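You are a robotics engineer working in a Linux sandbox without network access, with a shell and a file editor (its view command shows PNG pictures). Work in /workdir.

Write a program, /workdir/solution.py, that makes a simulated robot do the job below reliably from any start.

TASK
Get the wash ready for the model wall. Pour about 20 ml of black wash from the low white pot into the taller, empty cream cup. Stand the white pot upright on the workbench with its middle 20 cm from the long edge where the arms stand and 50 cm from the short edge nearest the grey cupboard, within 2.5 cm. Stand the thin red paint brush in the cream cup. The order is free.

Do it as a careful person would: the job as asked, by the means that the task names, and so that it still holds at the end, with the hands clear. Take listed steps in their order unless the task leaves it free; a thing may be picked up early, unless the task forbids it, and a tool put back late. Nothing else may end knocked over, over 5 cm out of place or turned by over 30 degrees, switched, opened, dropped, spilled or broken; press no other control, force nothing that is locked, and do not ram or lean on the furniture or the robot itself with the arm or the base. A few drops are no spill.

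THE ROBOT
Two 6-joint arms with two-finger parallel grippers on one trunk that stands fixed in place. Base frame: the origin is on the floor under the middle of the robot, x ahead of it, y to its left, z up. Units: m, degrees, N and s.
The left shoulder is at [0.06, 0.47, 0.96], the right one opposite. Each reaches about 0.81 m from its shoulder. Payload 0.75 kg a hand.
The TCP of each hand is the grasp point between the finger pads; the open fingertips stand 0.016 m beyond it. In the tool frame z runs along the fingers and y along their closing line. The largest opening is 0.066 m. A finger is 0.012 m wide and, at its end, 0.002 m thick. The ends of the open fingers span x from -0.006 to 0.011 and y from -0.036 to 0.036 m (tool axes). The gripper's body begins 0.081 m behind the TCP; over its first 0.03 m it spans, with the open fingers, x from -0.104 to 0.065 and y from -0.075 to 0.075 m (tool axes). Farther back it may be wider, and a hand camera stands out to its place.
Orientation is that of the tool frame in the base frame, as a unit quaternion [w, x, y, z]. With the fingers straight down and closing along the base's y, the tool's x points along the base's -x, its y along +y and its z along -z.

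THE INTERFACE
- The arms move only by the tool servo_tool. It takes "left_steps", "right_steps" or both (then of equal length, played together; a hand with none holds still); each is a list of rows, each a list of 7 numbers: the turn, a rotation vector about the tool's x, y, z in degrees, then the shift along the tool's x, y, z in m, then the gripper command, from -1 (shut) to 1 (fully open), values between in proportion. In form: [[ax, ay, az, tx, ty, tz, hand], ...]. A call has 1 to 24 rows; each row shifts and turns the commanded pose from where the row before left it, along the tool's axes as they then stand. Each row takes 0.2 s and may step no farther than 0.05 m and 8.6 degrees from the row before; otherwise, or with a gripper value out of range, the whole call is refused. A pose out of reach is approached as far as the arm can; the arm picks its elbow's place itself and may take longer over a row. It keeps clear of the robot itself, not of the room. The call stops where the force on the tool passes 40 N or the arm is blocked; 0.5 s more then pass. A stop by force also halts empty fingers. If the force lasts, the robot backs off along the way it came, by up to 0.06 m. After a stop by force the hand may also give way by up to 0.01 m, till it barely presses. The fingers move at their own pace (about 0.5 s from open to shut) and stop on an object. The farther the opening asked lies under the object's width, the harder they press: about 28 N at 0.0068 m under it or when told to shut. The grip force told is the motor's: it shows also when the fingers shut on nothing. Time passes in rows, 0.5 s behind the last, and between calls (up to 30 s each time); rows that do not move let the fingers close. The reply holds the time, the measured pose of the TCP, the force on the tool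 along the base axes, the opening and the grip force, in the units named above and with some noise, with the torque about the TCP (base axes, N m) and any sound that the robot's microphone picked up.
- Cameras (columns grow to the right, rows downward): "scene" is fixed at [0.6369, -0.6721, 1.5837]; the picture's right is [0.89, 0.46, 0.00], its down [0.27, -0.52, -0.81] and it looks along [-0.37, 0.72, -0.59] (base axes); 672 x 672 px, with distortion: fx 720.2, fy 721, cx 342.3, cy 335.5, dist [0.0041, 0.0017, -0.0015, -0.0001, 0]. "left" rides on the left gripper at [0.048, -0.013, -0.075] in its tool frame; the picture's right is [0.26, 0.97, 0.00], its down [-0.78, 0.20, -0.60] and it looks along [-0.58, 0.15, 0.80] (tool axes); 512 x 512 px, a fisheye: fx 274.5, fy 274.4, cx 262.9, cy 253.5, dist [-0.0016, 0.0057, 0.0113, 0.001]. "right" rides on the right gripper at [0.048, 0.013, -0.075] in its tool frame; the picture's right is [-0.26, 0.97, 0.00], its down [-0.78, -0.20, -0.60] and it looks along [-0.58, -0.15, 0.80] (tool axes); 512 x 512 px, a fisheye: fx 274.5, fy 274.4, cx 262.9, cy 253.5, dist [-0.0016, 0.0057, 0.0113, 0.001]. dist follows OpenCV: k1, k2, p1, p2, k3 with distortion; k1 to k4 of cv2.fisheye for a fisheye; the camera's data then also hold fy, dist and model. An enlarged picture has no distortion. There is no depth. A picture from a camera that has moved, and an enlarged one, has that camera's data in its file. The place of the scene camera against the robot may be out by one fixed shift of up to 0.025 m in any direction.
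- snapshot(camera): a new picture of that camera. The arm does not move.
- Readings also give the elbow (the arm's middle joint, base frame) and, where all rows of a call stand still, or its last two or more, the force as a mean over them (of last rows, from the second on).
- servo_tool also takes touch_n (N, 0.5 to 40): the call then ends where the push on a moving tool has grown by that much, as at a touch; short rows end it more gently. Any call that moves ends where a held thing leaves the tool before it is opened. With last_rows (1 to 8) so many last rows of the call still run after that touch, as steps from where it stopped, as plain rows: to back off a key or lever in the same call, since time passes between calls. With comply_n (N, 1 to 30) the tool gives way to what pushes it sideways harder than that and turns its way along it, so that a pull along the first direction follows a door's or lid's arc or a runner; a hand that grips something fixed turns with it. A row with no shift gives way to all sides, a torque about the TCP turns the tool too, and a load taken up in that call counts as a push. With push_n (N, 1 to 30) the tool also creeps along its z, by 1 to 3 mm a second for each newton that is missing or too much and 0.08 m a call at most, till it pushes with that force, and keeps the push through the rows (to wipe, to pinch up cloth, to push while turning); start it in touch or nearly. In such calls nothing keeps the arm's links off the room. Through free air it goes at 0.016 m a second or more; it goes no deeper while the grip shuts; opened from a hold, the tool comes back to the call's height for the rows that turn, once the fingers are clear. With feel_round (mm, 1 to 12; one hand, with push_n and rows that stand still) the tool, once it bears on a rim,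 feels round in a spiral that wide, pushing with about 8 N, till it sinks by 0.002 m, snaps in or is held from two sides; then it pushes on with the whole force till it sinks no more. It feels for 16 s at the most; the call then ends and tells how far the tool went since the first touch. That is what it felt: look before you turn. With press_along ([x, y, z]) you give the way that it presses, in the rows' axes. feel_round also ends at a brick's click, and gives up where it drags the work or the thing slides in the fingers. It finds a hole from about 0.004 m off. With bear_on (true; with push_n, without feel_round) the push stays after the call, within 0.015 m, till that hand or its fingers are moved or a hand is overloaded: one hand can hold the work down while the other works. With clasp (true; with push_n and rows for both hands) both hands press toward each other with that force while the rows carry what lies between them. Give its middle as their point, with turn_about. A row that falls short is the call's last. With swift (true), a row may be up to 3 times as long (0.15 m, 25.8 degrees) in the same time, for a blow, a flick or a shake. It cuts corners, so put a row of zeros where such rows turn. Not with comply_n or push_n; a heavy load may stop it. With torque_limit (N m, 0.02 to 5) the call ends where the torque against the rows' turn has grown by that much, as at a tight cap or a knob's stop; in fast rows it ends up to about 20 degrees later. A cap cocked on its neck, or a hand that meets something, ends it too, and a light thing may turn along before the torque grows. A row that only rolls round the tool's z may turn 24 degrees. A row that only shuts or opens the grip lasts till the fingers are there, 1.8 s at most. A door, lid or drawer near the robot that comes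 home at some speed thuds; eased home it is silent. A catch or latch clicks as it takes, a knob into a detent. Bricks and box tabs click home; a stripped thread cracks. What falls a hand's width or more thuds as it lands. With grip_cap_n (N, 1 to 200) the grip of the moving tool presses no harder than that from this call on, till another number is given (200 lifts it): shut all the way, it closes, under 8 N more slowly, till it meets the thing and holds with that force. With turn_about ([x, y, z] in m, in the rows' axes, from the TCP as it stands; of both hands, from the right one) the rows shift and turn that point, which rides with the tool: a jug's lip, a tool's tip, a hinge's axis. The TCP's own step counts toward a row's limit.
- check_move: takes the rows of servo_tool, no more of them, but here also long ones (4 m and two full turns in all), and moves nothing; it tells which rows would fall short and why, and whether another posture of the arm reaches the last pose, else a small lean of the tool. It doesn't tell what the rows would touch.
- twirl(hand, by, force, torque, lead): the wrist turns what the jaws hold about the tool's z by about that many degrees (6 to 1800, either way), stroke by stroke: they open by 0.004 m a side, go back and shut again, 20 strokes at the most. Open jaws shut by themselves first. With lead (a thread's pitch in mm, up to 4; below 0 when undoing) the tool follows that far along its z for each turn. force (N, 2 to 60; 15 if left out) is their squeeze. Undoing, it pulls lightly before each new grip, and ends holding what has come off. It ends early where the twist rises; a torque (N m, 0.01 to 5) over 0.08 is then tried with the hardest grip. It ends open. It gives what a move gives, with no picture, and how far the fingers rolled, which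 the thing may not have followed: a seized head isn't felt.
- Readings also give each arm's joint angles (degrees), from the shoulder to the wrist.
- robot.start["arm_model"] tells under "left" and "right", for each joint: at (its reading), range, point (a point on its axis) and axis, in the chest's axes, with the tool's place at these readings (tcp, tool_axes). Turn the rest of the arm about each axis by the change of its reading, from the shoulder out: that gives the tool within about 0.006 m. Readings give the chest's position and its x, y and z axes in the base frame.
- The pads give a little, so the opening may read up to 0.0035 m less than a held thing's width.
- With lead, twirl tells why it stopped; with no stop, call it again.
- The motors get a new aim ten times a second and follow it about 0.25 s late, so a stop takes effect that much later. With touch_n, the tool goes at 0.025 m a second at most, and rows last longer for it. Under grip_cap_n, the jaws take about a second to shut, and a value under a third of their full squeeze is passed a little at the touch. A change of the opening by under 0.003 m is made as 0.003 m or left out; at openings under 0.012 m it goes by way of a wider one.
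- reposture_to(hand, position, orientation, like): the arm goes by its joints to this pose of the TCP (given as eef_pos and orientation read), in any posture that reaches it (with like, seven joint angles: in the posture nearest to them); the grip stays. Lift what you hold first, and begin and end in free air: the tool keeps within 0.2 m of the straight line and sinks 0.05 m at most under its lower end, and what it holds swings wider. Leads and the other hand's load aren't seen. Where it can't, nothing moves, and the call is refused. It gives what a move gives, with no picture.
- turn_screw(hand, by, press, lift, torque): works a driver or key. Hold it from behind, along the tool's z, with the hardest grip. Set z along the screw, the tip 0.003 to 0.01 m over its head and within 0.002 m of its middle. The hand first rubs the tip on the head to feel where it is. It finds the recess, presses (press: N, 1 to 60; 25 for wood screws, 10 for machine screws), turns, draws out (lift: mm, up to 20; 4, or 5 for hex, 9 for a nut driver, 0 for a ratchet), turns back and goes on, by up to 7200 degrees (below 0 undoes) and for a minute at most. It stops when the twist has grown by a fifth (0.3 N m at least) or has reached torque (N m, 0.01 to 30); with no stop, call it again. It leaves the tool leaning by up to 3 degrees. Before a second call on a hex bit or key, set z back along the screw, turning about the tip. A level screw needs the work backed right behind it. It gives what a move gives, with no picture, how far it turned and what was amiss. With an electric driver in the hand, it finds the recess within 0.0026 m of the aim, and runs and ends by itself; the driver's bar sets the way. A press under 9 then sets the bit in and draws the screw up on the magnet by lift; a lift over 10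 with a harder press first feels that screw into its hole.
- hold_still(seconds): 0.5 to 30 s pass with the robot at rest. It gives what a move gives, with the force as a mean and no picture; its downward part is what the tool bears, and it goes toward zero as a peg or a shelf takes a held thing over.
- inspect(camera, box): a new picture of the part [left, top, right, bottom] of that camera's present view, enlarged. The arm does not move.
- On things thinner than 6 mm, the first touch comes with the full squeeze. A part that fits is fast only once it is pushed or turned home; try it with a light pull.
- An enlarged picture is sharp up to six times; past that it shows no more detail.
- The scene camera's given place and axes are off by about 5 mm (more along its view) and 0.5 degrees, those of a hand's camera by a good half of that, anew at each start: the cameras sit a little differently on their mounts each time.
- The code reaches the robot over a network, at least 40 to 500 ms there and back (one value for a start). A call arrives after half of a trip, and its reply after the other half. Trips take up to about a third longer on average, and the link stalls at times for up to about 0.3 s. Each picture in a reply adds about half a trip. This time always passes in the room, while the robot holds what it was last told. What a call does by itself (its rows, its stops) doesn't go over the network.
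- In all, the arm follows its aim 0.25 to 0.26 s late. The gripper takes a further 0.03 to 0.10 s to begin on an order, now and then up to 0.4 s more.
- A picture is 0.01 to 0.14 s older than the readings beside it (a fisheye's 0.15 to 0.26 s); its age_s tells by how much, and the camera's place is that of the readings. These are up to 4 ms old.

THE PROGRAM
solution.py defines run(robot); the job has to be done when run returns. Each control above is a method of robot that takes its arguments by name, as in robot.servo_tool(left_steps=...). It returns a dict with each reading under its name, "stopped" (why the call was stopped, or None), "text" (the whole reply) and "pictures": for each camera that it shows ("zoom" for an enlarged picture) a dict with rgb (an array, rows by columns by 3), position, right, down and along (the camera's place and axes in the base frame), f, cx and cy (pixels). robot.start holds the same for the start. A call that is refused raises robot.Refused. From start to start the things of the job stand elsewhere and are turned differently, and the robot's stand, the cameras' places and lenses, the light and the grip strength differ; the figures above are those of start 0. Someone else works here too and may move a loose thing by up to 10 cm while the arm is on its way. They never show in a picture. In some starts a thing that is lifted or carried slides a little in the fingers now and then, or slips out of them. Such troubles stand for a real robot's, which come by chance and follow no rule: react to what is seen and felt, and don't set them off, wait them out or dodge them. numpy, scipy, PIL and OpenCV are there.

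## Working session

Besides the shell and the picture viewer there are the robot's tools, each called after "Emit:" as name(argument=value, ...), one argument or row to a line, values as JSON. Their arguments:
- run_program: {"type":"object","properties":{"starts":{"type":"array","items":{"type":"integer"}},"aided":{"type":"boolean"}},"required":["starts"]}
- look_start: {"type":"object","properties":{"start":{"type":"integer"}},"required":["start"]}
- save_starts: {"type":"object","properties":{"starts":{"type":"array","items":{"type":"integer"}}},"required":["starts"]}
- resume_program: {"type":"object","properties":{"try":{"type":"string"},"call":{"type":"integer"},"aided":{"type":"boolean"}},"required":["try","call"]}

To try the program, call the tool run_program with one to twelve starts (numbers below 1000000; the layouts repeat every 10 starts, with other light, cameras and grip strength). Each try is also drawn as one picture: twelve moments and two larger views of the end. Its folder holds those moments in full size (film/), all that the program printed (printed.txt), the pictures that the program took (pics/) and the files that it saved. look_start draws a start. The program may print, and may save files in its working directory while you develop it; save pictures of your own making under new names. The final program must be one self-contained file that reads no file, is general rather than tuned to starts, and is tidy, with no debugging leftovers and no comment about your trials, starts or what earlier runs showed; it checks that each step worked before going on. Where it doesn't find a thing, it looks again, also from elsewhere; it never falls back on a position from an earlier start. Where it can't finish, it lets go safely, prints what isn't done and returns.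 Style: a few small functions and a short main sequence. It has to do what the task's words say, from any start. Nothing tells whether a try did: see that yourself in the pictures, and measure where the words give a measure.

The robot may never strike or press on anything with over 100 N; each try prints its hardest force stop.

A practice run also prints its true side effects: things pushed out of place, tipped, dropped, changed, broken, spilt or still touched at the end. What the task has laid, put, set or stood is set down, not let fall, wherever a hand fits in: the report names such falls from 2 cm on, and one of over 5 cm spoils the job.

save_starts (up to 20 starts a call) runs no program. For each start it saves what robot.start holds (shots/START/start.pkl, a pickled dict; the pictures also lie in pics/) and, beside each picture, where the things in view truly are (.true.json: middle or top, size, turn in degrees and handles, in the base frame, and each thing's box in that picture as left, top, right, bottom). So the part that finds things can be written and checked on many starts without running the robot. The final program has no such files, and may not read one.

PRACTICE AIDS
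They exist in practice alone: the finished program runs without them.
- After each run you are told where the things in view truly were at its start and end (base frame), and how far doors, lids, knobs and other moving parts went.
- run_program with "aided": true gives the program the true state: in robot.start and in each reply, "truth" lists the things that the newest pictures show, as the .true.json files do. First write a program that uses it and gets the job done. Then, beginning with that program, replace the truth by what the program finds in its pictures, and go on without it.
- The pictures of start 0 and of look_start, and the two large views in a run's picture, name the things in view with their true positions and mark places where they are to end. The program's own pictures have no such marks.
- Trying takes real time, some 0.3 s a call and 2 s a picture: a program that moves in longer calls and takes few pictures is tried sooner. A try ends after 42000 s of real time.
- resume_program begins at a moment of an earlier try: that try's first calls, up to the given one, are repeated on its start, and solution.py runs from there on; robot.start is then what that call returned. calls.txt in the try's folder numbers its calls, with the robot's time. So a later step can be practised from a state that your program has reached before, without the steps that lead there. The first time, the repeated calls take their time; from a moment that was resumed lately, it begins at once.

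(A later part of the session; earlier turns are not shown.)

View /workdir/dev/v.png

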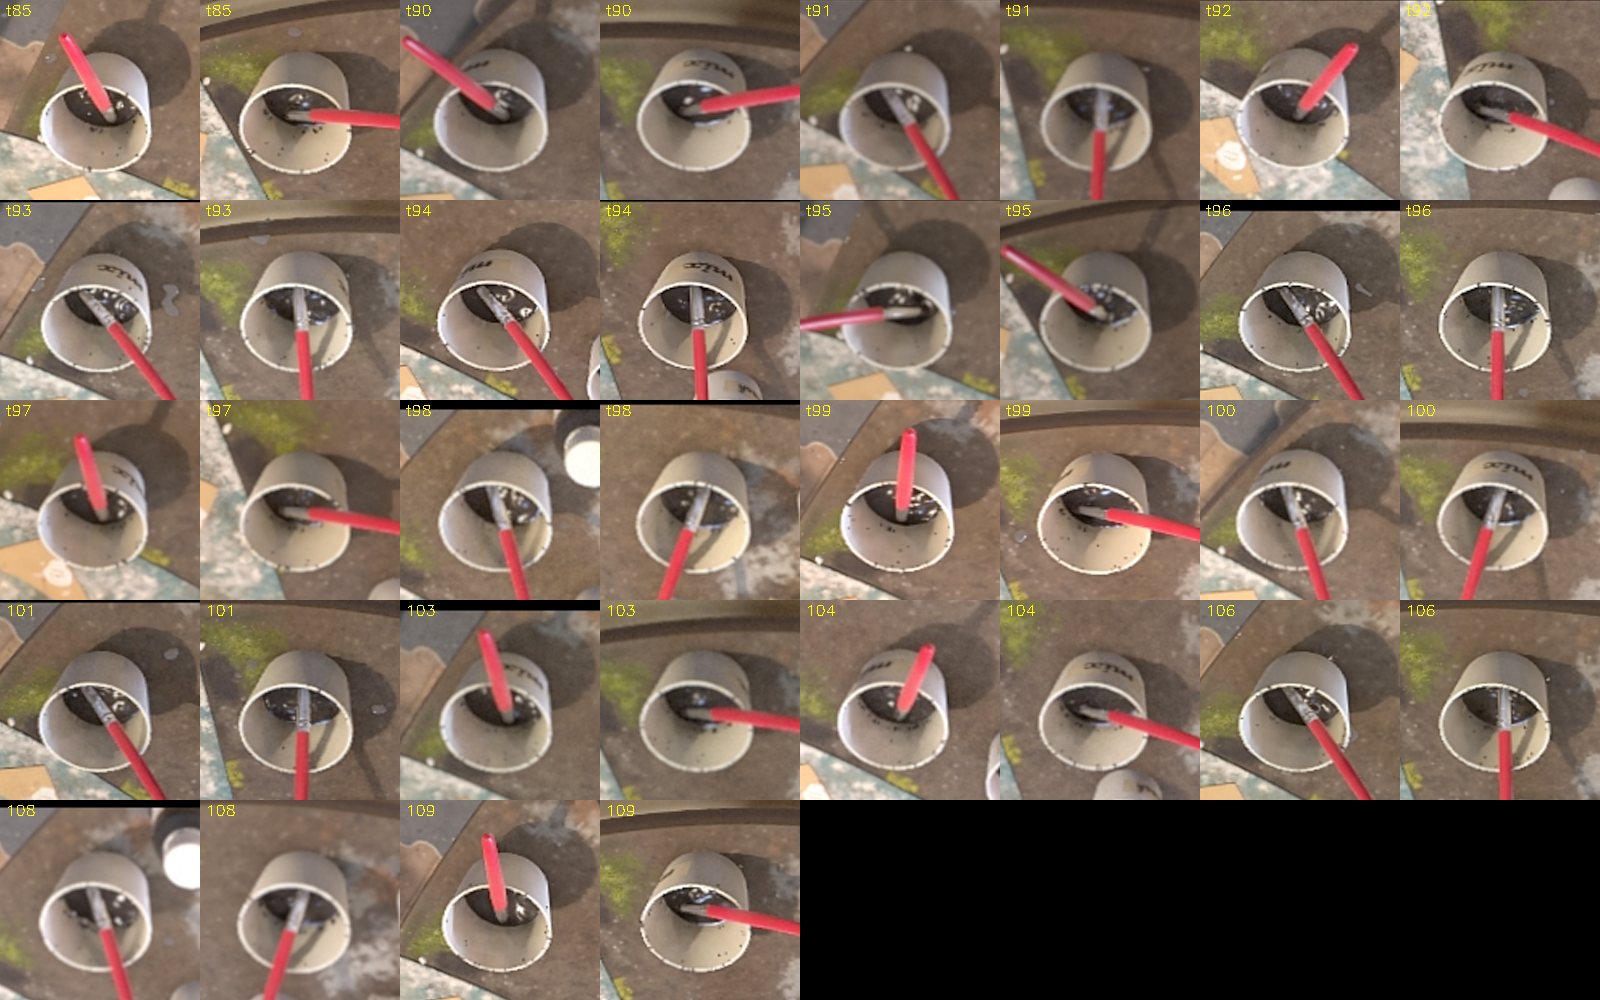

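```bash
cd /workdir; cat src/a_core.py
```

```text
"""Pour 20 ml of wash into the cream cup, stand the white pot on its spot, stand the red brush in the cup."""
import time
from collections import namedtuple
from contextlib import suppress
from itertools import chain, islice, product

import cv2
import numpy as np
from scipy.linalg import block_diag
from scipy.ndimage import gaussian_filter1d
from scipy.optimize import brentq, least_squares
from scipy.signal import fftconvolve
from scipy.spatial import cKDTree
from scipy.spatial.transform import Rotation

BENCH_Z = 0.86
UP = np.array([0.0, 0.0, 1.0])


class Trouble(Exception):
    """A step did not work."""


# ---------------------------------------------------------------- geometry

def unit(v):
    return v / np.linalg.norm(v, axis=-1, keepdims=True)


def turn(vector):
    return cv2.Rodrigues(np.array(vector, float))[0]


def pose(position, rotation=np.eye(3)):
    return np.block([[rotation, np.reshape(position, (3, 1))], [np.zeros(3), 1.0]])


def gap(start, end):
    """Shift and turn, in base axes, that lead from one pose to another."""
    return np.r_[end[:3, 3] - start[:3, 3], Rotation.from_matrix(end[:3, :3] @ start[:3, :3].T).as_rotvec()]


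def nudged(start, step):
    """A pose shifted by step[:3] and turned by step[3:], in base axes."""
    return pose(start[:3, 3] + step[:3], turn(step[3:]) @ start[:3, :3])


def shifted(start, shift):
    return pose(start[:3, 3] + shift, start[:3, :3])


def placed(frame, points):
    return np.asarray(points) @ frame[:3, :3].T + frame[:3, 3]


def leaning(heading, tilt):
    """Axes whose z leans from upright by `tilt` toward `heading` (degrees)."""
    return Rotation.from_euler("ZY", [heading, tilt], degrees=True).as_matrix()


def pointing(heading, pitch=0.0):
    """Tool axes with the fingers raised from straight down by `pitch` toward `heading`."""
    return leaning(heading, 180.0 - pitch)


def heading_of(vector):
    return np.degrees(np.arctan2(vector[1], vector[0]))


def toward(heading):
    return leaning(heading, 0.0)[:, 0]


def plane_grid(middle, reach, step, z):
    """Points of a level square, rows along x and columns along y."""
    ticks = np.arange(-reach, reach, step)
    return np.stack(np.meshgrid(middle[0] + ticks, middle[1] + ticks, [z], indexing="ij"), -1)[:, :, 0]


# ---------------------------------------------------------------- arms

class Arm:
    """Moves one arm along checked joint paths, allowing for joint friction and for its reading errors."""

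    JOINTS = [0, 1, 3, 4, 5, 6]
    # Degrees by which the command has to lead each joint when it runs down, and when it runs up.
    LEAD = np.array([[-0.35, -1.7, -1.1, -0.3, -0.45, -0.3], [0.35, 0.0, 0.45, 0.3, 0.35, 0.3]])
    # Likely sizes of the reading errors: turn and shift by joint, shift of the arm, shift and turn of the camera.
    DOUBT = np.r_[1.0, 1.0, 1.0, 3.0, 3.0, 3.0, 0.5, 0.5, 0.5, 1.3, 1.3, 0.1, [0.003] * 3, [0.0035] * 3, [0.005] * 3]

    def __init__(self, robot, side):
        self.robot, self.side = robot, side
        model = robot.start["arm_model"][side]
        self.rest, self.limits, points, axes = (
            np.array(model[key], float)[self.JOINTS] for key in ("at", "range", "point", "axis"))
        chest = pose(robot.start["chest position"], np.transpose(robot.start["chest axes"]))
        self.points, self.axes = placed(chest, points), unit(axes) @ chest[:3, :3].T
        self.rest_pose = chest @ pose(model["tcp"], Rotation.from_matrix(np.transpose(model["tool_axes"])).as_matrix())
        self.shoulder = self.points[1]
        self.errors = np.zeros(len(self.DOUBT))
        self.lead, self.running = self.LEAD.copy(), np.zeros(6)
        self.jaws = 1.0
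        self.command = self.read(robot.start)

    def read(self, reply):
        self.joints = np.array(reply[self.side + "_joint angles"], float)[self.JOINTS]
        self.width = reply[self.side + "_width"]
        rotation = Rotation.from_quat(np.roll(reply[self.side + "_orientation"], -1))
        return pose(reply[self.side + "_eef_pos"], rotation.as_matrix())

    def chain(self, joints):
        """The tool's pose as the motors tell it, and its change for a degree of each joint."""
        rotation, origin, points, axes = np.eye(3), np.zeros(3), [], []
        for point, axis, angle in zip(self.points, self.axes, np.radians(joints - self.rest)):
            points.append(rotation @ point + origin)
            axes.append(rotation @ axis)
            rotation = rotation @ turn(axis * angle)
            origin = points[-1] - rotation @ point
        tool = pose(origin, rotation) @ self.rest_pose
        return tool, np.radians(np.c_[np.cross(axes, tool[:3, 3] - points), axes].T)

    def true_chain(self, joints):
        tool, rates = self.chain(joints)
        error = np.r_[rates[:3] @ self.errors[6:12] + self.errors[12:15], rates[3:] @ self.errors[:6]]
        return nudged(tool, error), rates

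    @property
    def tool(self):
        return self.true_chain(self.joints)[0]

    def camera_rates(self, position):
        """How each reading error shifts and turns the hand's camera in the present posture."""
        tool, rates = self.chain(self.joints)
        swing = np.cross(rates[3:].T, position - tool[:3, 3]).T
        return np.block([[swing, rates[:3], np.eye(3), tool[:3, :3], np.zeros((3, 3))],
                         [rates[3:], np.zeros((3, 12)), tool[:3, :3]]])

    def solve(self, goal, joints):
        """Joint angles near the given ones for a pose; None if out of reach or close to a singular posture."""
        low, high = self.limits.T + [[3.0], [-3.0]]
        low[2], low[4] = 13.0, 12.0
        for _ in range(30):
            tool, rates = self.true_chain(joints)
            step = np.linalg.lstsq(rates, gap(tool, goal), rcond=None)[0]
            if np.abs(step).max() < 0.02:
                return joints
            joints = np.clip(joints + step / max(1.0, np.abs(step).max() / 25), low, high)
        return None

    def plan(self, goals, speed=1.0, joints=None):
        """Joint angles, row by row, along straight lines through the goals; None if the arm can't follow."""
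        path = [self.joints if joints is None else joints]
        for goal in goals:
            start = self.true_chain(path[-1])[0]
            way = gap(start, goal)
            rows = int(max(np.linalg.norm(way[:3]) / 0.03, np.linalg.norm(way[3:]) / 0.1) / speed) + 1
            for row in range(1, rows + 1):
                path.append(self.solve(nudged(start, way * row / rows), path[-1]))
                if path[-1] is None or np.abs(path[-1] - path[-2]).max() > 30:
                    return None
        return path[1:]

    def follow(self, path, **options):
        """Run a joint path; False if the robot stopped it."""
        rows, before = [], self.joints
        for joints in path:
            self.running = np.clip(self.running + (joints - before) / 0.1, -1, 1)
            lead = self.lead[0] + (self.lead[1] - self.lead[0]) * (self.running + 1) / 2
            way = gap(self.command, self.chain(joints + lead)[0])
            parts = int(max(np.linalg.norm(way[:3]) / 0.048, np.linalg.norm(way[3:]) / 0.145)) + 1
            for _ in range(parts):
                shift, twist = way.reshape(2, 3) @ self.command[:3, :3] / parts
                rows.append([*np.degrees(twist).tolist(), *shift.tolist(), self.jaws])
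                self.command = nudged(self.command, way / parts)
            before = joints
        return all(self.send(rows[first:first + 24], **options) for first in range(0, len(rows), 24))

    def send(self, rows, **options):
        reply = self.robot.servo_tool(**{self.side + "_steps": rows}, **options)
        reached = self.read(reply)
        if reply["stopped"]:  # a stop leaves the commanded pose unknown, so it is set anew
            self.command, self.running = reached, np.zeros(6)
            with suppress(self.robot.Refused):
                self.read(self.robot.reposture_to(
                    hand=self.side, position=reply[self.side + "_eef_pos"],
                    orientation=reply[self.side + "_orientation"], like=reply[self.side + "_joint angles"]))
        return not reply["stopped"]

    def travel(self, path, exact=False):
        """Run a joint path through free air and see that the arm got there."""
        for tries_left in (3, 2, 1, 0):
            if not self.follow(path):
                # With the elbow nearly straight, the joints' friction alone can read as a force that stops the arm.
                if self.joints[2] > 60 or not tries_left:
                    raise Trouble(f"the {self.side} arm was stopped on its way")
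                path = path[np.abs(path - self.joints).max(1).argmin():]
                continue
            miss = gap(self.tool, self.true_chain(path[-1])[0])
            if np.linalg.norm(miss[:3]) > 0.03 or np.linalg.norm(miss[3:]) > 0.12:
                raise Trouble(f"the {self.side} arm fell short of its aim")
            gain = np.array([self.running == -1, self.running == 1]) * (0.8 if len(path) == 1 else 0.5)
            self.lead = np.clip(self.lead + gain * (path[-1] - self.joints), self.LEAD - 1.5, self.LEAD + 1.5)
            if not exact or (np.linalg.norm(miss[:3]) < 0.002 and np.linalg.norm(miss[3:]) < 0.009):
                break
            path = path[-1:]

    def move(self, *goals, speed=1.0, exact=False):
        path = self.plan(goals, speed)
        if path is None:
            raise Trouble(f"the {self.side} arm can't reach {goals[-1][:3, 3].round(2)}")
        self.travel(path, exact)

    def posture(self, goal):
        """Joint angles for a pose, whatever the present ones are."""
        reach = heading_of(goal[:3, 3] - self.shoulder) * self.axes[0, 2]
        found = (self.solve(goal, np.array([reach, 20, 70, 0, 80, roll], float)) for roll in (0, 120, -120))
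        return next((joints for joints in found if joints is not None), None)

    def swing(self, goal):
        """Go by the joints to a pose high over the bench."""
        end = self.posture(goal)
        if end is None:
            raise Trouble(f"the {self.side} arm can't reach {goal[:3, 3].round(2)}")
        rows = int((np.abs(end - self.joints) / [4, 4, 4, 7, 7, 7]).max()) + 2
        self.travel(list(np.linspace(self.joints, end, rows)[1:]))

    def strain(self, goals):
        """How far these poses straighten the elbow or the wrist past their easy range; infinite if out of reach."""
        first = self.posture(goals[0])
        path = first is not None and self.plan(goals, 2.0, first)
        return np.maximum([48, 15] - np.min(path, 0)[[2, 4]], 0) @ [1, 3] if path else np.inf

    def touch_down(self, height):
        """Sink till the tool, or what it holds, meets the bench about `height` below; False if it doesn't."""
        level = shifted(self.tool, -height * UP)
        for _ in range(4):
            # The joints' friction feels like a touch as they start to run, so the first millimetres go unfelt.
            self.move(shifted(level, (self.tool[2, 3] - level[2, 3] - 0.005) * UP), speed=0.08)
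            path = self.plan([shifted(level, -0.025 * UP)], 0.06)
            if path is None or self.follow(path, touch_n=4.0):
                return False
            if self.tool[2, 3] < level[2, 3] + 0.003:
                break
        return True

    def rise(self, z):
        """Go straight up to this height, drawing in as far as the arm's reach demands."""
        lift, inward = z - self.tool[2, 3], -toward(heading_of(self.tool[:3, 3] - self.shoulder))
        if lift > 0.005:
            paths = [self.plan([shifted(self.tool, lift * (UP + slant * inward))], 0.5) for slant in (0, 0.3, 0.6, 1)]
            if not any(paths):
                raise Trouble(f"the {self.side} arm can't rise")
            self.travel(max(filter(None, paths), key=lambda path: min(path[-1][2], 48.0)))

    def set_jaws(self, opening, squeeze=200.0):
        self.jaws = float(np.clip(opening / 0.033 - 1, -1, 1))
        self.send([[0.0] * 6 + [self.jaws]] * 4, grip_cap_n=squeeze)


# ---------------------------------------------------------------- cameras

class View:
    """A picture with its camera; `rates` tells how the reading errors displace that camera."""

    def __init__(self, data, camera, rates, errors):
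        self.rgb, self.camera, self.rates = data["rgb"], camera, rates
        self.focal, self.centre = np.array([data["f"], data.get("fy", data["f"])]), np.array([data["cx"], data["cy"]])
        self.dist, self.fisheye = data.get("dist", np.zeros(5)), data.get("model") == "fisheye"
        self.told = pose(data["position"], np.transpose([data["right"], data["down"], data["along"]]))
        self.correct(rates @ errors)

    def correct(self, error):
        self.error, self.pose = error, nudged(self.told, error)
        self.position = self.pose[:3, 3]

    def project(self, points):
        x, y, z = np.moveaxis((points - self.position) @ self.pose[:3, :3], -1, 0)
        k = self.dist
        if self.fisheye:
            radius = np.hypot(x, y) + 1e-12
            angle = np.arctan2(radius, z)
            scale = angle * np.polyval([*k[::-1], 1], angle ** 2) / radius
            return np.stack([x * scale, y * scale], -1) * self.focal + self.centre
        x, y = np.clip([x, y] / np.maximum(z, 1e-6), -5, 5)
        r2 = x * x + y * y
        scale = np.polyval([k[4], k[1], k[0], 1], np.minimum(r2, 1.5)) + 2 * k[2] * y + 2 * k[3] * x
        return np.stack([x * scale + k[3] * r2, y * scale + k[2] * r2], -1) * self.focal + self.centre

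    def sees(self, points):
        pixels = self.project(points)
        inside = ((pixels > 3) & (pixels < len(self.rgb) - 4)).all(-1)
        return inside & (np.linalg.norm((pixels - self.centre) / self.focal, axis=-1) < (1.1 if self.fisheye else 4))

    def colours(self, points):
        """The picture's colours at a grid of points in the room."""
        pixels = self.project(points).astype(np.float32)
        return cv2.remap(self.rgb, pixels, None, cv2.INTER_CUBIC, borderMode=cv2.BORDER_REPLICATE).astype(np.float32)


class Eyes:
    """Takes pictures, and learns the errors of arms and cameras by matching the bench top's marks between them."""

    MARK_Z = BENCH_Z + 0.001
    DOUBT = np.r_[Arm.DOUBT, Arm.DOUBT, [0.015] * 3, [0.006] * 3]

    def __init__(self, robot, left, right):
        self.robot, self.arms = robot, {"left": left, "right": right}
        self.errors = np.zeros(len(self.DOUBT))
        self.views, self.marks, self.links = [], [], []

    def view(self, data, camera):
        blocks = [arm.camera_rates(data["position"]) * (side == camera) for side, arm in self.arms.items()]
        return View(data, camera, np.hstack([*blocks, np.eye(6) * (camera == "scene")]), self.errors)

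    def look(self, camera):
        time.sleep(0.4)  # pictures are older than the readings, so the arm has to be at rest for a moment
        return self.view(self.robot.snapshot(camera=camera)["pictures"][camera], camera)

    def zoom(self, view, points):
        """An enlarged new picture of these points, from a camera that has not moved since `view`."""
        pixels = view.project(points)
        middle, half = (pixels.max(0) + pixels.min(0)) / 2, np.ptp(pixels, axis=0).max() * 0.6 + 6
        box = np.clip([*(middle - half), *(middle + half)], 0, len(view.rgb) - 1).astype(int).tolist()
        return self.view(self.robot.inspect(camera=view.camera, box=box)["pictures"]["zoom"], view.camera)

    def learn(self, view):
        self.views.append(view)
        self.marks.append(self.find_marks(view))
        for other in range(len(self.views) - 1):
            self.link(other, len(self.views) - 1)
        self.adjust()
        return view

    def find_marks(self, view):
        """Rays (camera axes) and descriptors of the marks in the picture laid flat on the bench."""
        middle, reach = ((0.55, 0.0), 0.55) if view.camera == "scene" else (view.position + 0.12 * view.pose[:3, 2], 0.3)
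        grid = plane_grid(middle, reach, 0.001, self.MARK_Z)
        shade = np.log(view.colours(grid).mean(-1) + 8)
        flat = np.clip(128 + 220 * (shade - cv2.GaussianBlur(shade, (0, 0), 12)), 0, 255).astype(np.uint8)
        spots, descriptors = cv2.SIFT_create(5000).detectAndCompute(flat, view.sees(grid).astype(np.uint8))
        points = grid[0, 0] + 0.001 * np.reshape([(spot.pt[1], spot.pt[0], 0) for spot in spots], (-1, 3))
        return (points - view.position) @ view.pose[:3, :3], descriptors

    def hits(self, index, rays):
        """Where rays meet the bench top, and how that moves with the camera's shift and turn."""
        view = self.views[index]
        rays = rays @ view.pose[:3, :3].T
        rays = rays * (self.MARK_Z - view.position[2]) / rays[:, 2:]
        slide = np.eye(3)[:2] - (rays[:, :2] / rays[:, 2:])[:, :, None] * UP
        return (view.position + rays)[:, :2], np.concatenate([slide, np.cross(rays[:, None], slide)], -1)

    def link(self, i, j):
        (rays_i, looks_i), (rays_j, looks_j) = self.marks[i], self.marks[j]
        apart = np.linalg.norm(self.views[i].position - self.views[j].position)
        if min(len(rays_i), len(rays_j)) < 20 or not (0.06 < apart < 0.35 or self.views[i].camera == "scene"):
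            return
        pairs = np.array([(best.trainIdx, best.queryIdx) for best, other in cv2.BFMatcher().knnMatch(looks_j, looks_i, 2)
                          if best.distance < 0.8 * other.distance], int).reshape(-1, 2)
        rays_i, rays_j = rays_i[pairs[:, 0]], rays_j[pairs[:, 1]]
        at_i, at_j = self.hits(i, rays_i)[0], self.hits(j, rays_j)[0]
        leeway = 0.025 if self.views[i].camera == self.views[j].camera else 0.09
        near = np.flatnonzero(np.linalg.norm(at_i - at_j, axis=1) < leeway)
        if len(near) >= 15:
            near = near[cv2.findHomography(at_i[near], at_j[near], cv2.RANSAC, 0.0015)[1].ravel() > 0]
        if len(near) >= 15:
            near = near[::len(near) // 50 + 1]
            self.links.append((i, j, rays_i[near], rays_j[near]))

    def adjust(self):
        """Shift and turn all cameras, within their likely errors, till the matched marks coincide."""
        rates = np.vstack([view.rates for view in self.views])
        play = np.kron([0.05 if view.camera == "scene" else 1.0 for view in self.views], [0.0012] * 3 + [0.005] * 3)
        prior = np.linalg.inv(rates * self.DOUBT ** 2 @ rates.T + np.diag(play ** 2))
        for slack in (0.03, 0.01, 0.003, 0.002, 0.002):
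            state = np.concatenate([view.error for view in self.views])
            matrix, slope = prior.copy(), prior @ state
            for i, j, rays_i, rays_j in self.links:
                (at_i, rates_i), (at_j, rates_j) = self.hits(i, rays_i), self.hits(j, rays_j)
                miss, both = (at_i - at_j).ravel(), np.concatenate([rates_i, -rates_j], -1).reshape(-1, 12)
                weighted = both.T / (1 + (miss / slack) ** 2) / 0.003 ** 2
                slots = np.r_[6 * i:6 * i + 6, 6 * j:6 * j + 6]
                matrix[np.ix_(slots, slots)] += weighted @ both
                slope[slots] += weighted @ miss
            state -= np.linalg.solve(matrix, slope)
            for view, error in zip(self.views, state.reshape(-1, 6)):
                view.correct(error)
        self.errors = self.DOUBT ** 2 * (rates.T @ prior @ state)
        self.arms["left"].errors, self.arms["right"].errors = self.errors[:-6].reshape(2, -1)
```

```bash
cd /workdir; cat src/c_job.py
```

```text
# ---------------------------------------------------------------- looking and planning

WANTED_ML, OPEN = 20.0, 0.066
SEEN, SEEN_HELD = 0.7, 0.78  # shares of a vessel's outline that have to fit, standing and in the fingers
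# Where the hands look over the bench from: x, y, z, heading and pitch.
SURVEY = {"right": [(0.42, -0.22, 1.08, 0, 0), (0.42, -0.22, 1.06, 90, 0), (0.52, -0.14, 1.06, 20, 30),
                    (0.44, -0.08, 1.08, 45, 20), (0.36, -0.16, 1.07, -90, 0)],
          "left": [(0.38, 0.79, 1.14, 25, 15), (0.40, 0.70, 1.15, 0, 0), (0.40, 0.60, 1.15, 0, 0),
                   (0.42, 0.48, 1.14, 0, 0), (0.42, 0.35, 1.12, 0, 0), (0.42, 0.22, 1.10, 0, 0),
                   (0.42, 0.08, 1.08, -30, 15), (0.56, 0.10, 1.06, -35, 35), (0.57, 0.26, 1.08, -10, 25),
                   (0.56, 0.38, 1.11, 0, 20), (0.50, 0.30, 1.08, -90, 0), (0.45, 0.19, 1.06, -110, 0),
                   (0.46, 0.20, 1.06, 90, 0), (0.50, 0.34, 1.10, 90, 0)]}


def hand_shape():
    """Points that fill the open fingers, the gripper's body and the wrist, in tool axes."""
    points = np.mgrid[-0.104:0.07:0.012, -0.072:0.08:0.012, -0.225:0.02:0.012].reshape(3, -1).T
    x, y, depth = np.abs(points - [0.002, 0.0, 0.016]).T
    fingers = (x < 0.011 + 0.25 * depth) & (y < 0.04 + 0.4 * depth)
    return points[np.select([depth < 0.09, depth < 0.13], [fingers, depth > 0], np.hypot(x, y) < 0.05)]


HAND = hand_shape()


class Job:
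    """The robot and what it knows about the bench."""

    def __init__(self, robot):
        self.robot, self.left, self.right = robot, Arm(robot, "left"), Arm(robot, "right")
        self.eyes = Eyes(robot, self.left, self.right)
        self.places, self.spot, self.clutter = {}, None, None
        self.filled = None  # millilitres in the pot when it was first tipped
        self.pot_plan = None
        self.pot_hold = None  # the tool's pose in the pot's frame, while the pot is held
        self.brush_searches = 0
        self.brush_pick = None  # the tool's pose when it picked the brush up


def park(arm):
    arm.rise(1.02)
    lead = arm.lead  # the friction in the folded posture tells nothing about that over the bench
    arm.swing(pose([0.28, 0.85 * arm.shoulder[1], 1.14], pointing(-65 * np.sign(arm.shoulder[1]), 50)))
    arm.lead = lead


def tour(job, arm):
    """Views of the bench from all of an arm's survey places."""
    for *place, heading, pitch in SURVEY[arm.side]:
        arm.swing(pose(place, pointing(heading, pitch)))
        yield job.eyes.look(arm.side)
    park(arm)


def survey(job):
    """Learn the reading errors, and find the pot, the cup, the pot's spot and what else stands about."""
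    views = [job.eyes.learn(job.eyes.look("scene"))]
    views += [job.eyes.learn(view) for arm in (job.right, job.left) for view in tour(job, arm)]
    job.spot, job.clutter = find_spot(views), find_clutter(views)
    for vessel in (POT, CUP):
        job.places[vessel] = vessel.find(views, (0.55, 0.12), 0.32)[0][:3, 3]
        job.clutter = job.clutter[np.linalg.norm((job.clutter - job.places[vessel])[:, :2], axis=1) > vessel.rim + 0.014]


def look_at(job, arm, point, distance, swerve=0.0):
    """A view of a point from obliquely above, past the fingertips."""
    heading = heading_of(point - arm.shoulder) + swerve
    goals = [pose(point, pointing(heading, pitch)) @ pose([-0.035, 0, 0.075 - distance]) for pitch in (33, 45, 60)]
    arm.swing(min(goals, key=lambda goal: arm.strain([goal])))
    return job.eyes.look(arm.side)


def inspect(job, vessel, arm):
    """Find a vessel afresh from close above, and tell the millilitres in it."""
    for distance, swerve in ((0.18, 0), (0.26, 0), (0.18, 0), (0.3, -40), (0.18, -25), (0.3, 40), (0.18, 25)):
        expected = job.places[vessel]
        view = look_at(job, arm, expected + vessel.height * UP, distance, swerve)
        frame, share = vessel.find([view], expected, distance - 0.08)
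        if share > SEEN:
            job.places[vessel] = frame[:3, 3]
            if np.linalg.norm(frame[:3, 3] - expected) < 0.02:
                close = job.eyes.zoom(view, placed(frame, vessel.shape))
                return vessel.content(close, vessel.fit([close], frame, (0.005, 0.005, 0.005, 0, 0, 0))[0])
    raise Trouble(f"the {vessel.name} is not seen standing upright")


def choose(arm, options, obstacles, shape=HAND):
    """Merit and key of the option (key, cost, poses) that is in easy reach and keeps clearest of the obstacles."""
    tree = cKDTree(obstacles)

    def merit(cost, goals):
        room = tree.query(np.vstack([placed(goal, shape) for goal in goals]), distance_upper_bound=0.03)[0]
        return min(room.min(), 0.03) - 0.002 * np.sqrt(np.sum(room < 0.006)) - cost

    best = -np.inf, None
    for value, key, goals in sorted(((merit(cost, goals), key, goals) for key, cost, goals in options), reverse=True):
        if value > best[0]:
            best = max(best, (value - 0.001 * arm.strain(goals), key), key=lambda option: option[0])
    return best


# ---------------------------------------------------------------- handling the pot

PotPlan = namedtuple("PotPlan", "pitch take set_down pour")  # the grip's pitch, and the hand's three headings
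CARRY = 0.115 * UP
POT_SQUEEZE = 17.0  # newtons; enough to keep the pot from swinging, without pressing hard on its tapered wall
OVERTILT = 5.1  # degrees; the wash has to stand over the lip before it runs


def pot_grip(pitch):
    """The tool's pose in the pot's frame, across the pot just under its rim."""
    return pose([0.002, 0.0, POT.height - 0.010], pointing(0, pitch))


def standing(place, heading, back=0.0, up=0.0):
    return pose(place - back * toward(heading) + up * UP, leaning(heading, 0))


def carrying(job, frame):
    """The tool's pose, pitched as planned, that holds the pot's underside at a frame however it sits in the fingers."""
    grip = pot_grip(job.pot_plan.pitch)
    foot = placed(grip @ np.linalg.inv(job.pot_hold), POT.ring(0.0))
    return frame @ shifted(grip, -np.r_[foot[:, :2].mean(0), foot[:, 2].min()])


def pouring(cup, heading, tilt):
    """The tilted pot's frame with its lip over the cup's middle and its foot just above the cup's rim."""
    axes = leaning(heading, tilt)
    foot, lip = axes @ [POT.foot, 0, 0], axes @ [POT.rim, 0, POT.height]
    return pose(cup + 0.002 * toward(heading) - lip * [1, 1, 0] + (CUP.height + 0.006 - foot[2]) * UP, axes)


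def plan_pot(job, tilts):
    """One grip, and headings for it, that keep the hand clear of the clutter all the way."""
    arm, pot, cup = job.left, job.places[POT], job.places[CUP]

    def best(pitch, place, swerves, frames, obstacles, load):
        middle = heading_of(place - arm.shoulder) + np.mean(swerves)
        headings = middle - np.mean(swerves) + np.arange(swerves[0], swerves[1] + 1, 10)
        options = [(heading, 1.5e-4 * abs(heading - middle), [frame @ pot_grip(pitch) for frame in frames(heading)])
                   for heading in headings]
        return choose(arm, options, obstacles, np.vstack([HAND, placed(np.linalg.inv(pot_grip(pitch)), load)]))

    def visit(pitch, place):
        def frames(heading):
            return [standing(place, heading, *offset) for offset in ((0.04, 0.115), (0.033, 0.04), (0.033, 0), (-0.005, 0))]
        return best(pitch, place, (-80, 80), frames, np.vstack([job.clutter, cup + CUP.shape]), POT.shape[:0])

    def tip(pitch):
        def frames(heading):
            return [standing(cup + CARRY, heading, 0.04)] + [pouring(cup, heading, tilt) for tilt in tilts]
        return best(pitch, cup, (-120, -20), frames, job.clutter, POT.shape)

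    plans = {pitch: np.array([visit(pitch, pot), visit(pitch, job.spot), tip(pitch)], float) for pitch in range(10, 60, 10)}
    pitch = max(plans, key=lambda pitch: plans[pitch][:, 0].min() + plans[pitch][:, 0].mean() - 3e-4 * abs(pitch - 30))
    if not np.isfinite(plans[pitch]).all():
        raise Trouble("the pot, its spot or the cup is out of reach")
    return PotPlan(pitch, *plans[pitch][:, 1])


def track_pot(job):
    """See how the pot now sits in the fingers; False if that is unclear or it has slid or swung too far."""
    arm = job.left
    if not 0.05 < arm.width < 0.064:
        job.places[POT], job.pot_hold = np.r_[arm.tool[:2, 3], BENCH_Z], None
        raise Trouble("the pot is not in the fingers")
    frame, share = POT.find_held(job.eyes.look(arm.side), arm.tool @ np.linalg.inv(job.pot_hold))
    if share < SEEN_HELD:
        return False
    axes = Rotation.align_vectors([frame[:3, 2], arm.tool[:3, 1]], [UP, [0, 1, 0]], [1e4, 1])[0].as_matrix()
    job.pot_hold = np.linalg.inv(pose(frame[:3, 3], axes)) @ arm.tool
    swing = np.degrees(np.linalg.norm(gap(pot_grip(job.pot_plan.pitch), job.pot_hold)[3:]))
    return POT.height / 2 < job.pot_hold[2, 3] < POT.height + 0.002 and swing < 10


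def check_pot_held(job):
    if not (track_pot(job) or track_pot(job)):
        raise Trouble("the pot is not seen sitting well in the fingers")


def take_pot(job):
    """Come down beside the pot, slide the open fingers round it, and lift it."""
    arm, grip, heading = job.left, pot_grip(job.pot_plan.pitch), job.pot_plan.take
    arm.swing(standing(job.places[POT] + CARRY, heading, 0.045) @ grip)
    for back, up in ((0.033, 0.07), (0.033, 0.035), (0.033, 0.0), (0.02, 0.0)):
        arm.move(standing(job.places[POT], heading, back, up) @ grip, speed=0.3, exact=True)
        frame, share = POT.find([job.eyes.look(arm.side)], job.places[POT], 0.0)
        if share < SEEN or np.linalg.norm(frame[:3, 3] - job.places[POT]) > 0.012:
            raise Trouble("the pot is not where it was")
        job.places[POT] = frame[:3, 3]
    arm.move(standing(job.places[POT], heading) @ grip, speed=0.1)
    arm.set_jaws(0.0, POT_SQUEEZE)
    job.pot_hold = np.linalg.inv(standing(job.places[POT], heading)) @ arm.tool
    for lift, back in ((0.02 * UP, 0.0), (CARRY, 0.045)):
        track_pot(job)
        arm.move(carrying(job, standing(job.places[POT] + lift, heading, back)), speed=0.3)


def cup_stays(job):
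    """Whether the scene camera or the free hand still sees the cup at its place."""
    for camera in ("scene", "right"):
        view, frame = job.eyes.look(camera), pose(job.places[CUP])
        if view.sees(job.places[CUP]):
            close = job.eyes.zoom(view, placed(frame, CUP.shape))
            if CUP.fit([close], frame, (0.005, 0.005, 0.005, 0, 0, 0), (0.01, 0.005, 0.003, 0.003))[1] > 0.6:
                return True
    return False


def pour(job, first, last):
    """Line the pot up just short of the tilt at which it starts to pour, then tip it and back in one go."""
    arm, cup, heading, ready = job.left, job.places[CUP], job.pot_plan.pour, first - 5
    check_pot_held(job)
    arm.move(carrying(job, standing(cup + CARRY, heading, 0.04)), speed=0.4)
    check_pot_held(job)
    arm.move(*(pouring(cup + 0.006 * UP, heading, tilt) @ job.pot_hold for tilt in np.linspace(10, ready - 3, 3)),
             speed=0.3, exact=True)
    if not cup_stays(job):
        raise Trouble("the cup is not where it was")
    check_pot_held(job)
    arm.move(pouring(cup, heading, ready) @ job.pot_hold, speed=0.3, exact=True)
    tilts = np.r_[np.linspace(ready, last, 11)[1:], [last] * 7, np.linspace(last, ready, 4)[1:]]
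    arm.move(*(pouring(cup, heading, tilt) @ job.pot_hold for tilt in tilts), speed=3.0)
    job.robot.hold_still(seconds=2.0)


def set_pot_down(job):
    arm, heading = job.left, job.pot_plan.set_down
    arm.rise(1.005)
    now = arm.tool @ np.linalg.inv(job.pot_hold)
    arm.move(carrying(job, standing(np.r_[now[:2, 3], BENCH_Z] + CARRY, heading_of(now[:3, 0]))), speed=0.4)
    for lift, speed in ((CARRY, 0.4), (0.045 * UP, 0.3), (0.016 * UP, 0.2)):
        track_pot(job)
        arm.move(carrying(job, standing(job.spot + lift, heading)), speed=speed, exact=True)
    if not arm.touch_down(0.016):
        raise Trouble("the pot did not meet the bench")
    arm.set_jaws(OPEN)
    job.places[POT], job.pot_hold = job.spot, None
    arm.move(shifted(arm.tool, 0.012 * UP - 0.02 * toward(heading)), speed=0.15)
    arm.rise(1.0)


def pour_wash(job):
    """Pour, with the pot ending on its spot, and measure both vessels; top the cup up if it is clearly short."""
    for pours_left in (2, 1, 0):
        in_cup, in_pot = inspect(job, CUP, job.left), inspect(job, POT, job.left)
        filled = job.filled or in_pot
        kept = filled - WANTED_ML
        if kept < 0 or in_pot < kept + 3.0 or not pours_left:
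            break
        first, last = POT.tilt_for(in_pot), POT.tilt_for(kept) + OVERTILT
        job.pot_plan = plan_pot(job, (10, first, last + 4))
        take_pot(job)
        job.filled = filled
        pour(job, first, last)
        set_pot_down(job)
    print(f"By their levels, the pot has given {filled - in_pot:.0f} ml and the cup holds {in_cup:.0f} ml.")
    if abs(in_pot - kept) > 4.0 or abs(in_cup - WANTED_ML) > 6.0:
        raise Trouble("that is not the amount asked for")


def stand_pot(job):
    for _ in range(3):
        inspect(job, POT, job.left)
        if np.linalg.norm(job.places[POT] - job.spot) < 0.012:
            return
        job.pot_plan = plan_pot(job, ())
        take_pot(job)
        set_pot_down(job)
    raise Trouble("the pot is off its spot")


# ---------------------------------------------------------------- handling the brush

BRUSH_GRIP = pose([-0.011, 0.0, 0.112], leaning(0, 90))  # the tool's pose in the brush's frame: tip, and z to the handle


def seek_brush(job):
    """Find the lying brush; each new search goes on to a sighting from another place."""
    job.brush_searches += 1
    grid = plane_grid((0.6, 0.0), 0.5, 0.001, BRUSH_Z)
    views = chain([job.eyes.look("scene")], tour(job, job.right), tour(job, job.left))
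    sightings = list(islice(filter(None, (find_brush(view, grid) for view in views)), job.brush_searches))
    if not sightings:
        raise Trouble("the red brush is not seen")
    return sightings[-1]


def over_brush(brush, up, twist):
    """The tool's pose above the lying brush, turned by `twist` from a plumb grip square to the handle."""
    axes = turn(twist) @ pointing(heading_of(brush.along))
    return pose(brush.tip + BRUSH_GRIP[2, 3] * brush.along + BRUSH_GRIP[0, 3] * axes[:, 2] + up * UP, axes)


def plan_pick(job, brush):
    """The arm for the brush, and the least twist that brings it within easy reach."""
    def cost(arm, twist):
        goals = [over_brush(brush, 0.14, twist - 0.07 * UP), over_brush(brush, -0.01, twist + 0.07 * UP)]
        return arm.strain(goals) + np.degrees(np.linalg.norm(twist))

    options = [(arm, np.radians(lean * toward(heading_of(brush.tip - arm.shoulder) - 90) + skew * UP))
               for arm, lean, skew in product((job.right, job.left), (0, 12, 24), (0, -13, 13))]
    return min(options, key=lambda option: cost(*option))


def take_brush(job, arm, brush, twist):
    """Pinch the handle from above, with the fingertips on the bench, and lift it."""
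    arm.swing(over_brush(brush, 0.14, twist))
    arm.set_jaws(0.044)
    for up in (0.08, 0.04, 0.02):
        arm.move(over_brush(brush, up, twist), speed=0.4, exact=True)
        seen = find_brush(job.eyes.look(arm.side), plane_grid(arm.tool[:2, 3], 0.13, 0.001, BRUSH_Z))
        if seen is None or np.linalg.norm(seen.tip - brush.tip) > 0.01 + up / 4:
            raise Trouble("the brush is not where it was")
        brush = seen
    arm.set_jaws(0.024)
    arm.move(over_brush(brush, 0.015, twist), speed=0.2, exact=True)
    if not arm.touch_down(0.017):
        raise Trouble("the fingers did not meet the bench")
    job.brush_pick = arm.tool
    arm.set_jaws(0.0)
    arm.move(over_brush(brush, 0.02, twist), speed=0.2)
    check_brush_held(arm)
    arm.rise(1.08)
    check_brush_held(arm)


def holds_brush(arm):
    return 0.002 < arm.width < 0.012


def check_brush_held(arm):
    if not holds_brush(arm):
        raise Trouble("the brush is not in the fingers")


def track_brush(job, arm, watcher):
    """The cup's place as the holding arm reckons it, and the tool's pose in the brush's frame, seen from the side."""
    check_brush_held(arm)
    tool, across = arm.tool, arm.tool[:3, 1]
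    between_fingers = placed(tool, plane_grid((0, 0), 0.13, 0.001, 0.0)[..., [0, 2, 1]])
    for distance, swerve in ((0.27, 0), (0.33, 0), (0.33, 20), (0.33, -20)):
        view = look_at(job, watcher, job.places[CUP] + 0.08 * UP, distance, swerve)
        brush, (cup, share) = find_brush(view, between_fingers, -tool[:3, 0]), CUP.find([view], job.places[CUP], 0.11)
        if brush is not None and share > SEEN:
            job.places[CUP] = cup[:3, 3]
            farther = BRUSH_HANDLE / brush.handle - 1  # the handle's known length tells its distance
            offset = farther * across * (across @ (brush.tip - view.position))
            tip = brush.tip + farther * (brush.tip + BRUSH_HEAD * brush.along - view.position)
            frame = pose(tip - offset, np.c_[np.cross(across, brush.along), across, brush.along])
            return job.places[CUP] - offset, np.linalg.inv(frame) @ tool
    raise Trouble("the held brush and the cup are not seen together")


def dipping(cup, hold, heading, forward, side):
    """Tool poses that bring the bristles over the cup, dip them, lean the brush toward the rim, and draw back."""
    upright, leant = (Rotation.from_euler("ZYX", [heading, forward, lean], degrees=True).as_matrix() for lean in (0, side))
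    frames = [pose(cup + up * UP - 0.03 * upright[:, 2] * [1, 1, 0], upright) for up in (0.125, 0.08, 0.03)]
    release = pose(cup + 0.008 * UP - 0.03 * leant[:, 2] * [1, 1, 0], leant) @ hold
    clear = release @ pose([0, 0, -0.055])
    return [frame @ hold for frame in frames] + [release, clear, shifted(clear, 0.1 * UP)]


def plan_dip(job, arm, cup, hold, *start):
    """Heading and leans with which the brush can be dipped into the cup, from the pose `start` if one is given."""
    reach = heading_of(cup - arm.shoulder)
    options = [(way, 2e-4 * abs(way[0] - reach) + 5e-4 * abs(way[1] - 6), [*start, *dipping(cup, hold, *way)])
               for way in product(reach + np.arange(-40, 41, 5), range(-20, 25, 4), (-30, 30))]
    bench = plane_grid(cup, 0.3, 0.008, BENCH_Z).reshape(-1, 3)
    way = choose(arm, options, np.vstack([bench, job.clutter, cup + CUP.shape, job.places[POT] + POT.shape]))[1]
    if way is None:
        raise Trouble(f"the {arm.side} arm can't bring the brush to the cup")
    return way


def dip_brush(job):
    """One hand stands the brush in the cup, bristles down, while the other watches."""
    brush = seek_brush(job)
    arm, twist = plan_pick(job, brush)
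    watcher = job.left if arm is job.right else job.right
    park(watcher)
    take_brush(job, arm, brush, twist)
    inspect(job, CUP, watcher)
    cup, hold = job.places[CUP], BRUSH_GRIP
    look_at(job, watcher, cup + 0.08 * UP, 0.27)
    arm.swing(dipping(cup, hold, *plan_dip(job, arm, cup, hold))[0])
    cup, hold = track_brush(job, arm, watcher)
    way = plan_dip(job, arm, cup, hold, arm.tool)
    arm.move(*dipping(cup, hold, *way)[:2], speed=0.3, exact=True)
    dipped, release, clear, above = dipping(*track_brush(job, arm, watcher), *way)[2:]
    arm.move(dipped, speed=0.3, exact=True)
    for share in (0.4, 0.7, 1.0):
        arm.move(nudged(dipped, share * gap(dipped, release)), speed=0.25)
    arm.set_jaws(0.014)
    arm.set_jaws(0.05)
    arm.move(clear, above, speed=0.3)
    park(arm)


def brush_in_cup(job):
    views = [look_at(job, job.left, job.places[CUP] + 0.08 * UP, 0.27, swerve) for swerve in (-25, 25)]
    park(job.left)
    return brush_stands(views, CUP.find(views, job.places[CUP], 0.11)[0][:3, 3])


def stand_brush(job):
    if not brush_in_cup(job):
        dip_brush(job)
        if not brush_in_cup(job):
            raise Trouble("the brush is not seen standing in the cup")


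# ---------------------------------------------------------------- main sequence

def let_go(job):
    """Put down whatever is held and bring both hands clear."""
    if job.pot_hold is not None:
        set_pot_down(job)
    for arm in (job.left, job.right):
        if holds_brush(arm):
            arm.rise(1.1)
            arm.swing(shifted(job.brush_pick, 0.16 * UP))
            arm.move(shifted(job.brush_pick, 0.016 * UP), speed=0.4, exact=True)
            arm.touch_down(0.016)
            arm.set_jaws(0.024)
        park(arm)
        arm.set_jaws(OPEN)


def attempt(job, step, tries=6):
    """Run a step until it has worked; False if it never did."""
    for again in range(tries):
        try:
            if again:
                let_go(job)
            step(job)
            return True
        except (Trouble, job.robot.Refused) as trouble:
            print(f"{step.__name__}: {trouble}")
    return False


def run(robot):
    job = Job(robot)
    steps = {"pouring 20 ml of wash into the cup": pour_wash, "standing the pot on its spot": stand_pot,
             "standing the brush in the cup": stand_brush}
    ready = attempt(job, survey, 2)
    for words, step in steps.items():
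        if not (ready and attempt(job, step)):
            print(f"Not done: {words}.")
        ready = attempt(job, let_go) and ready
```

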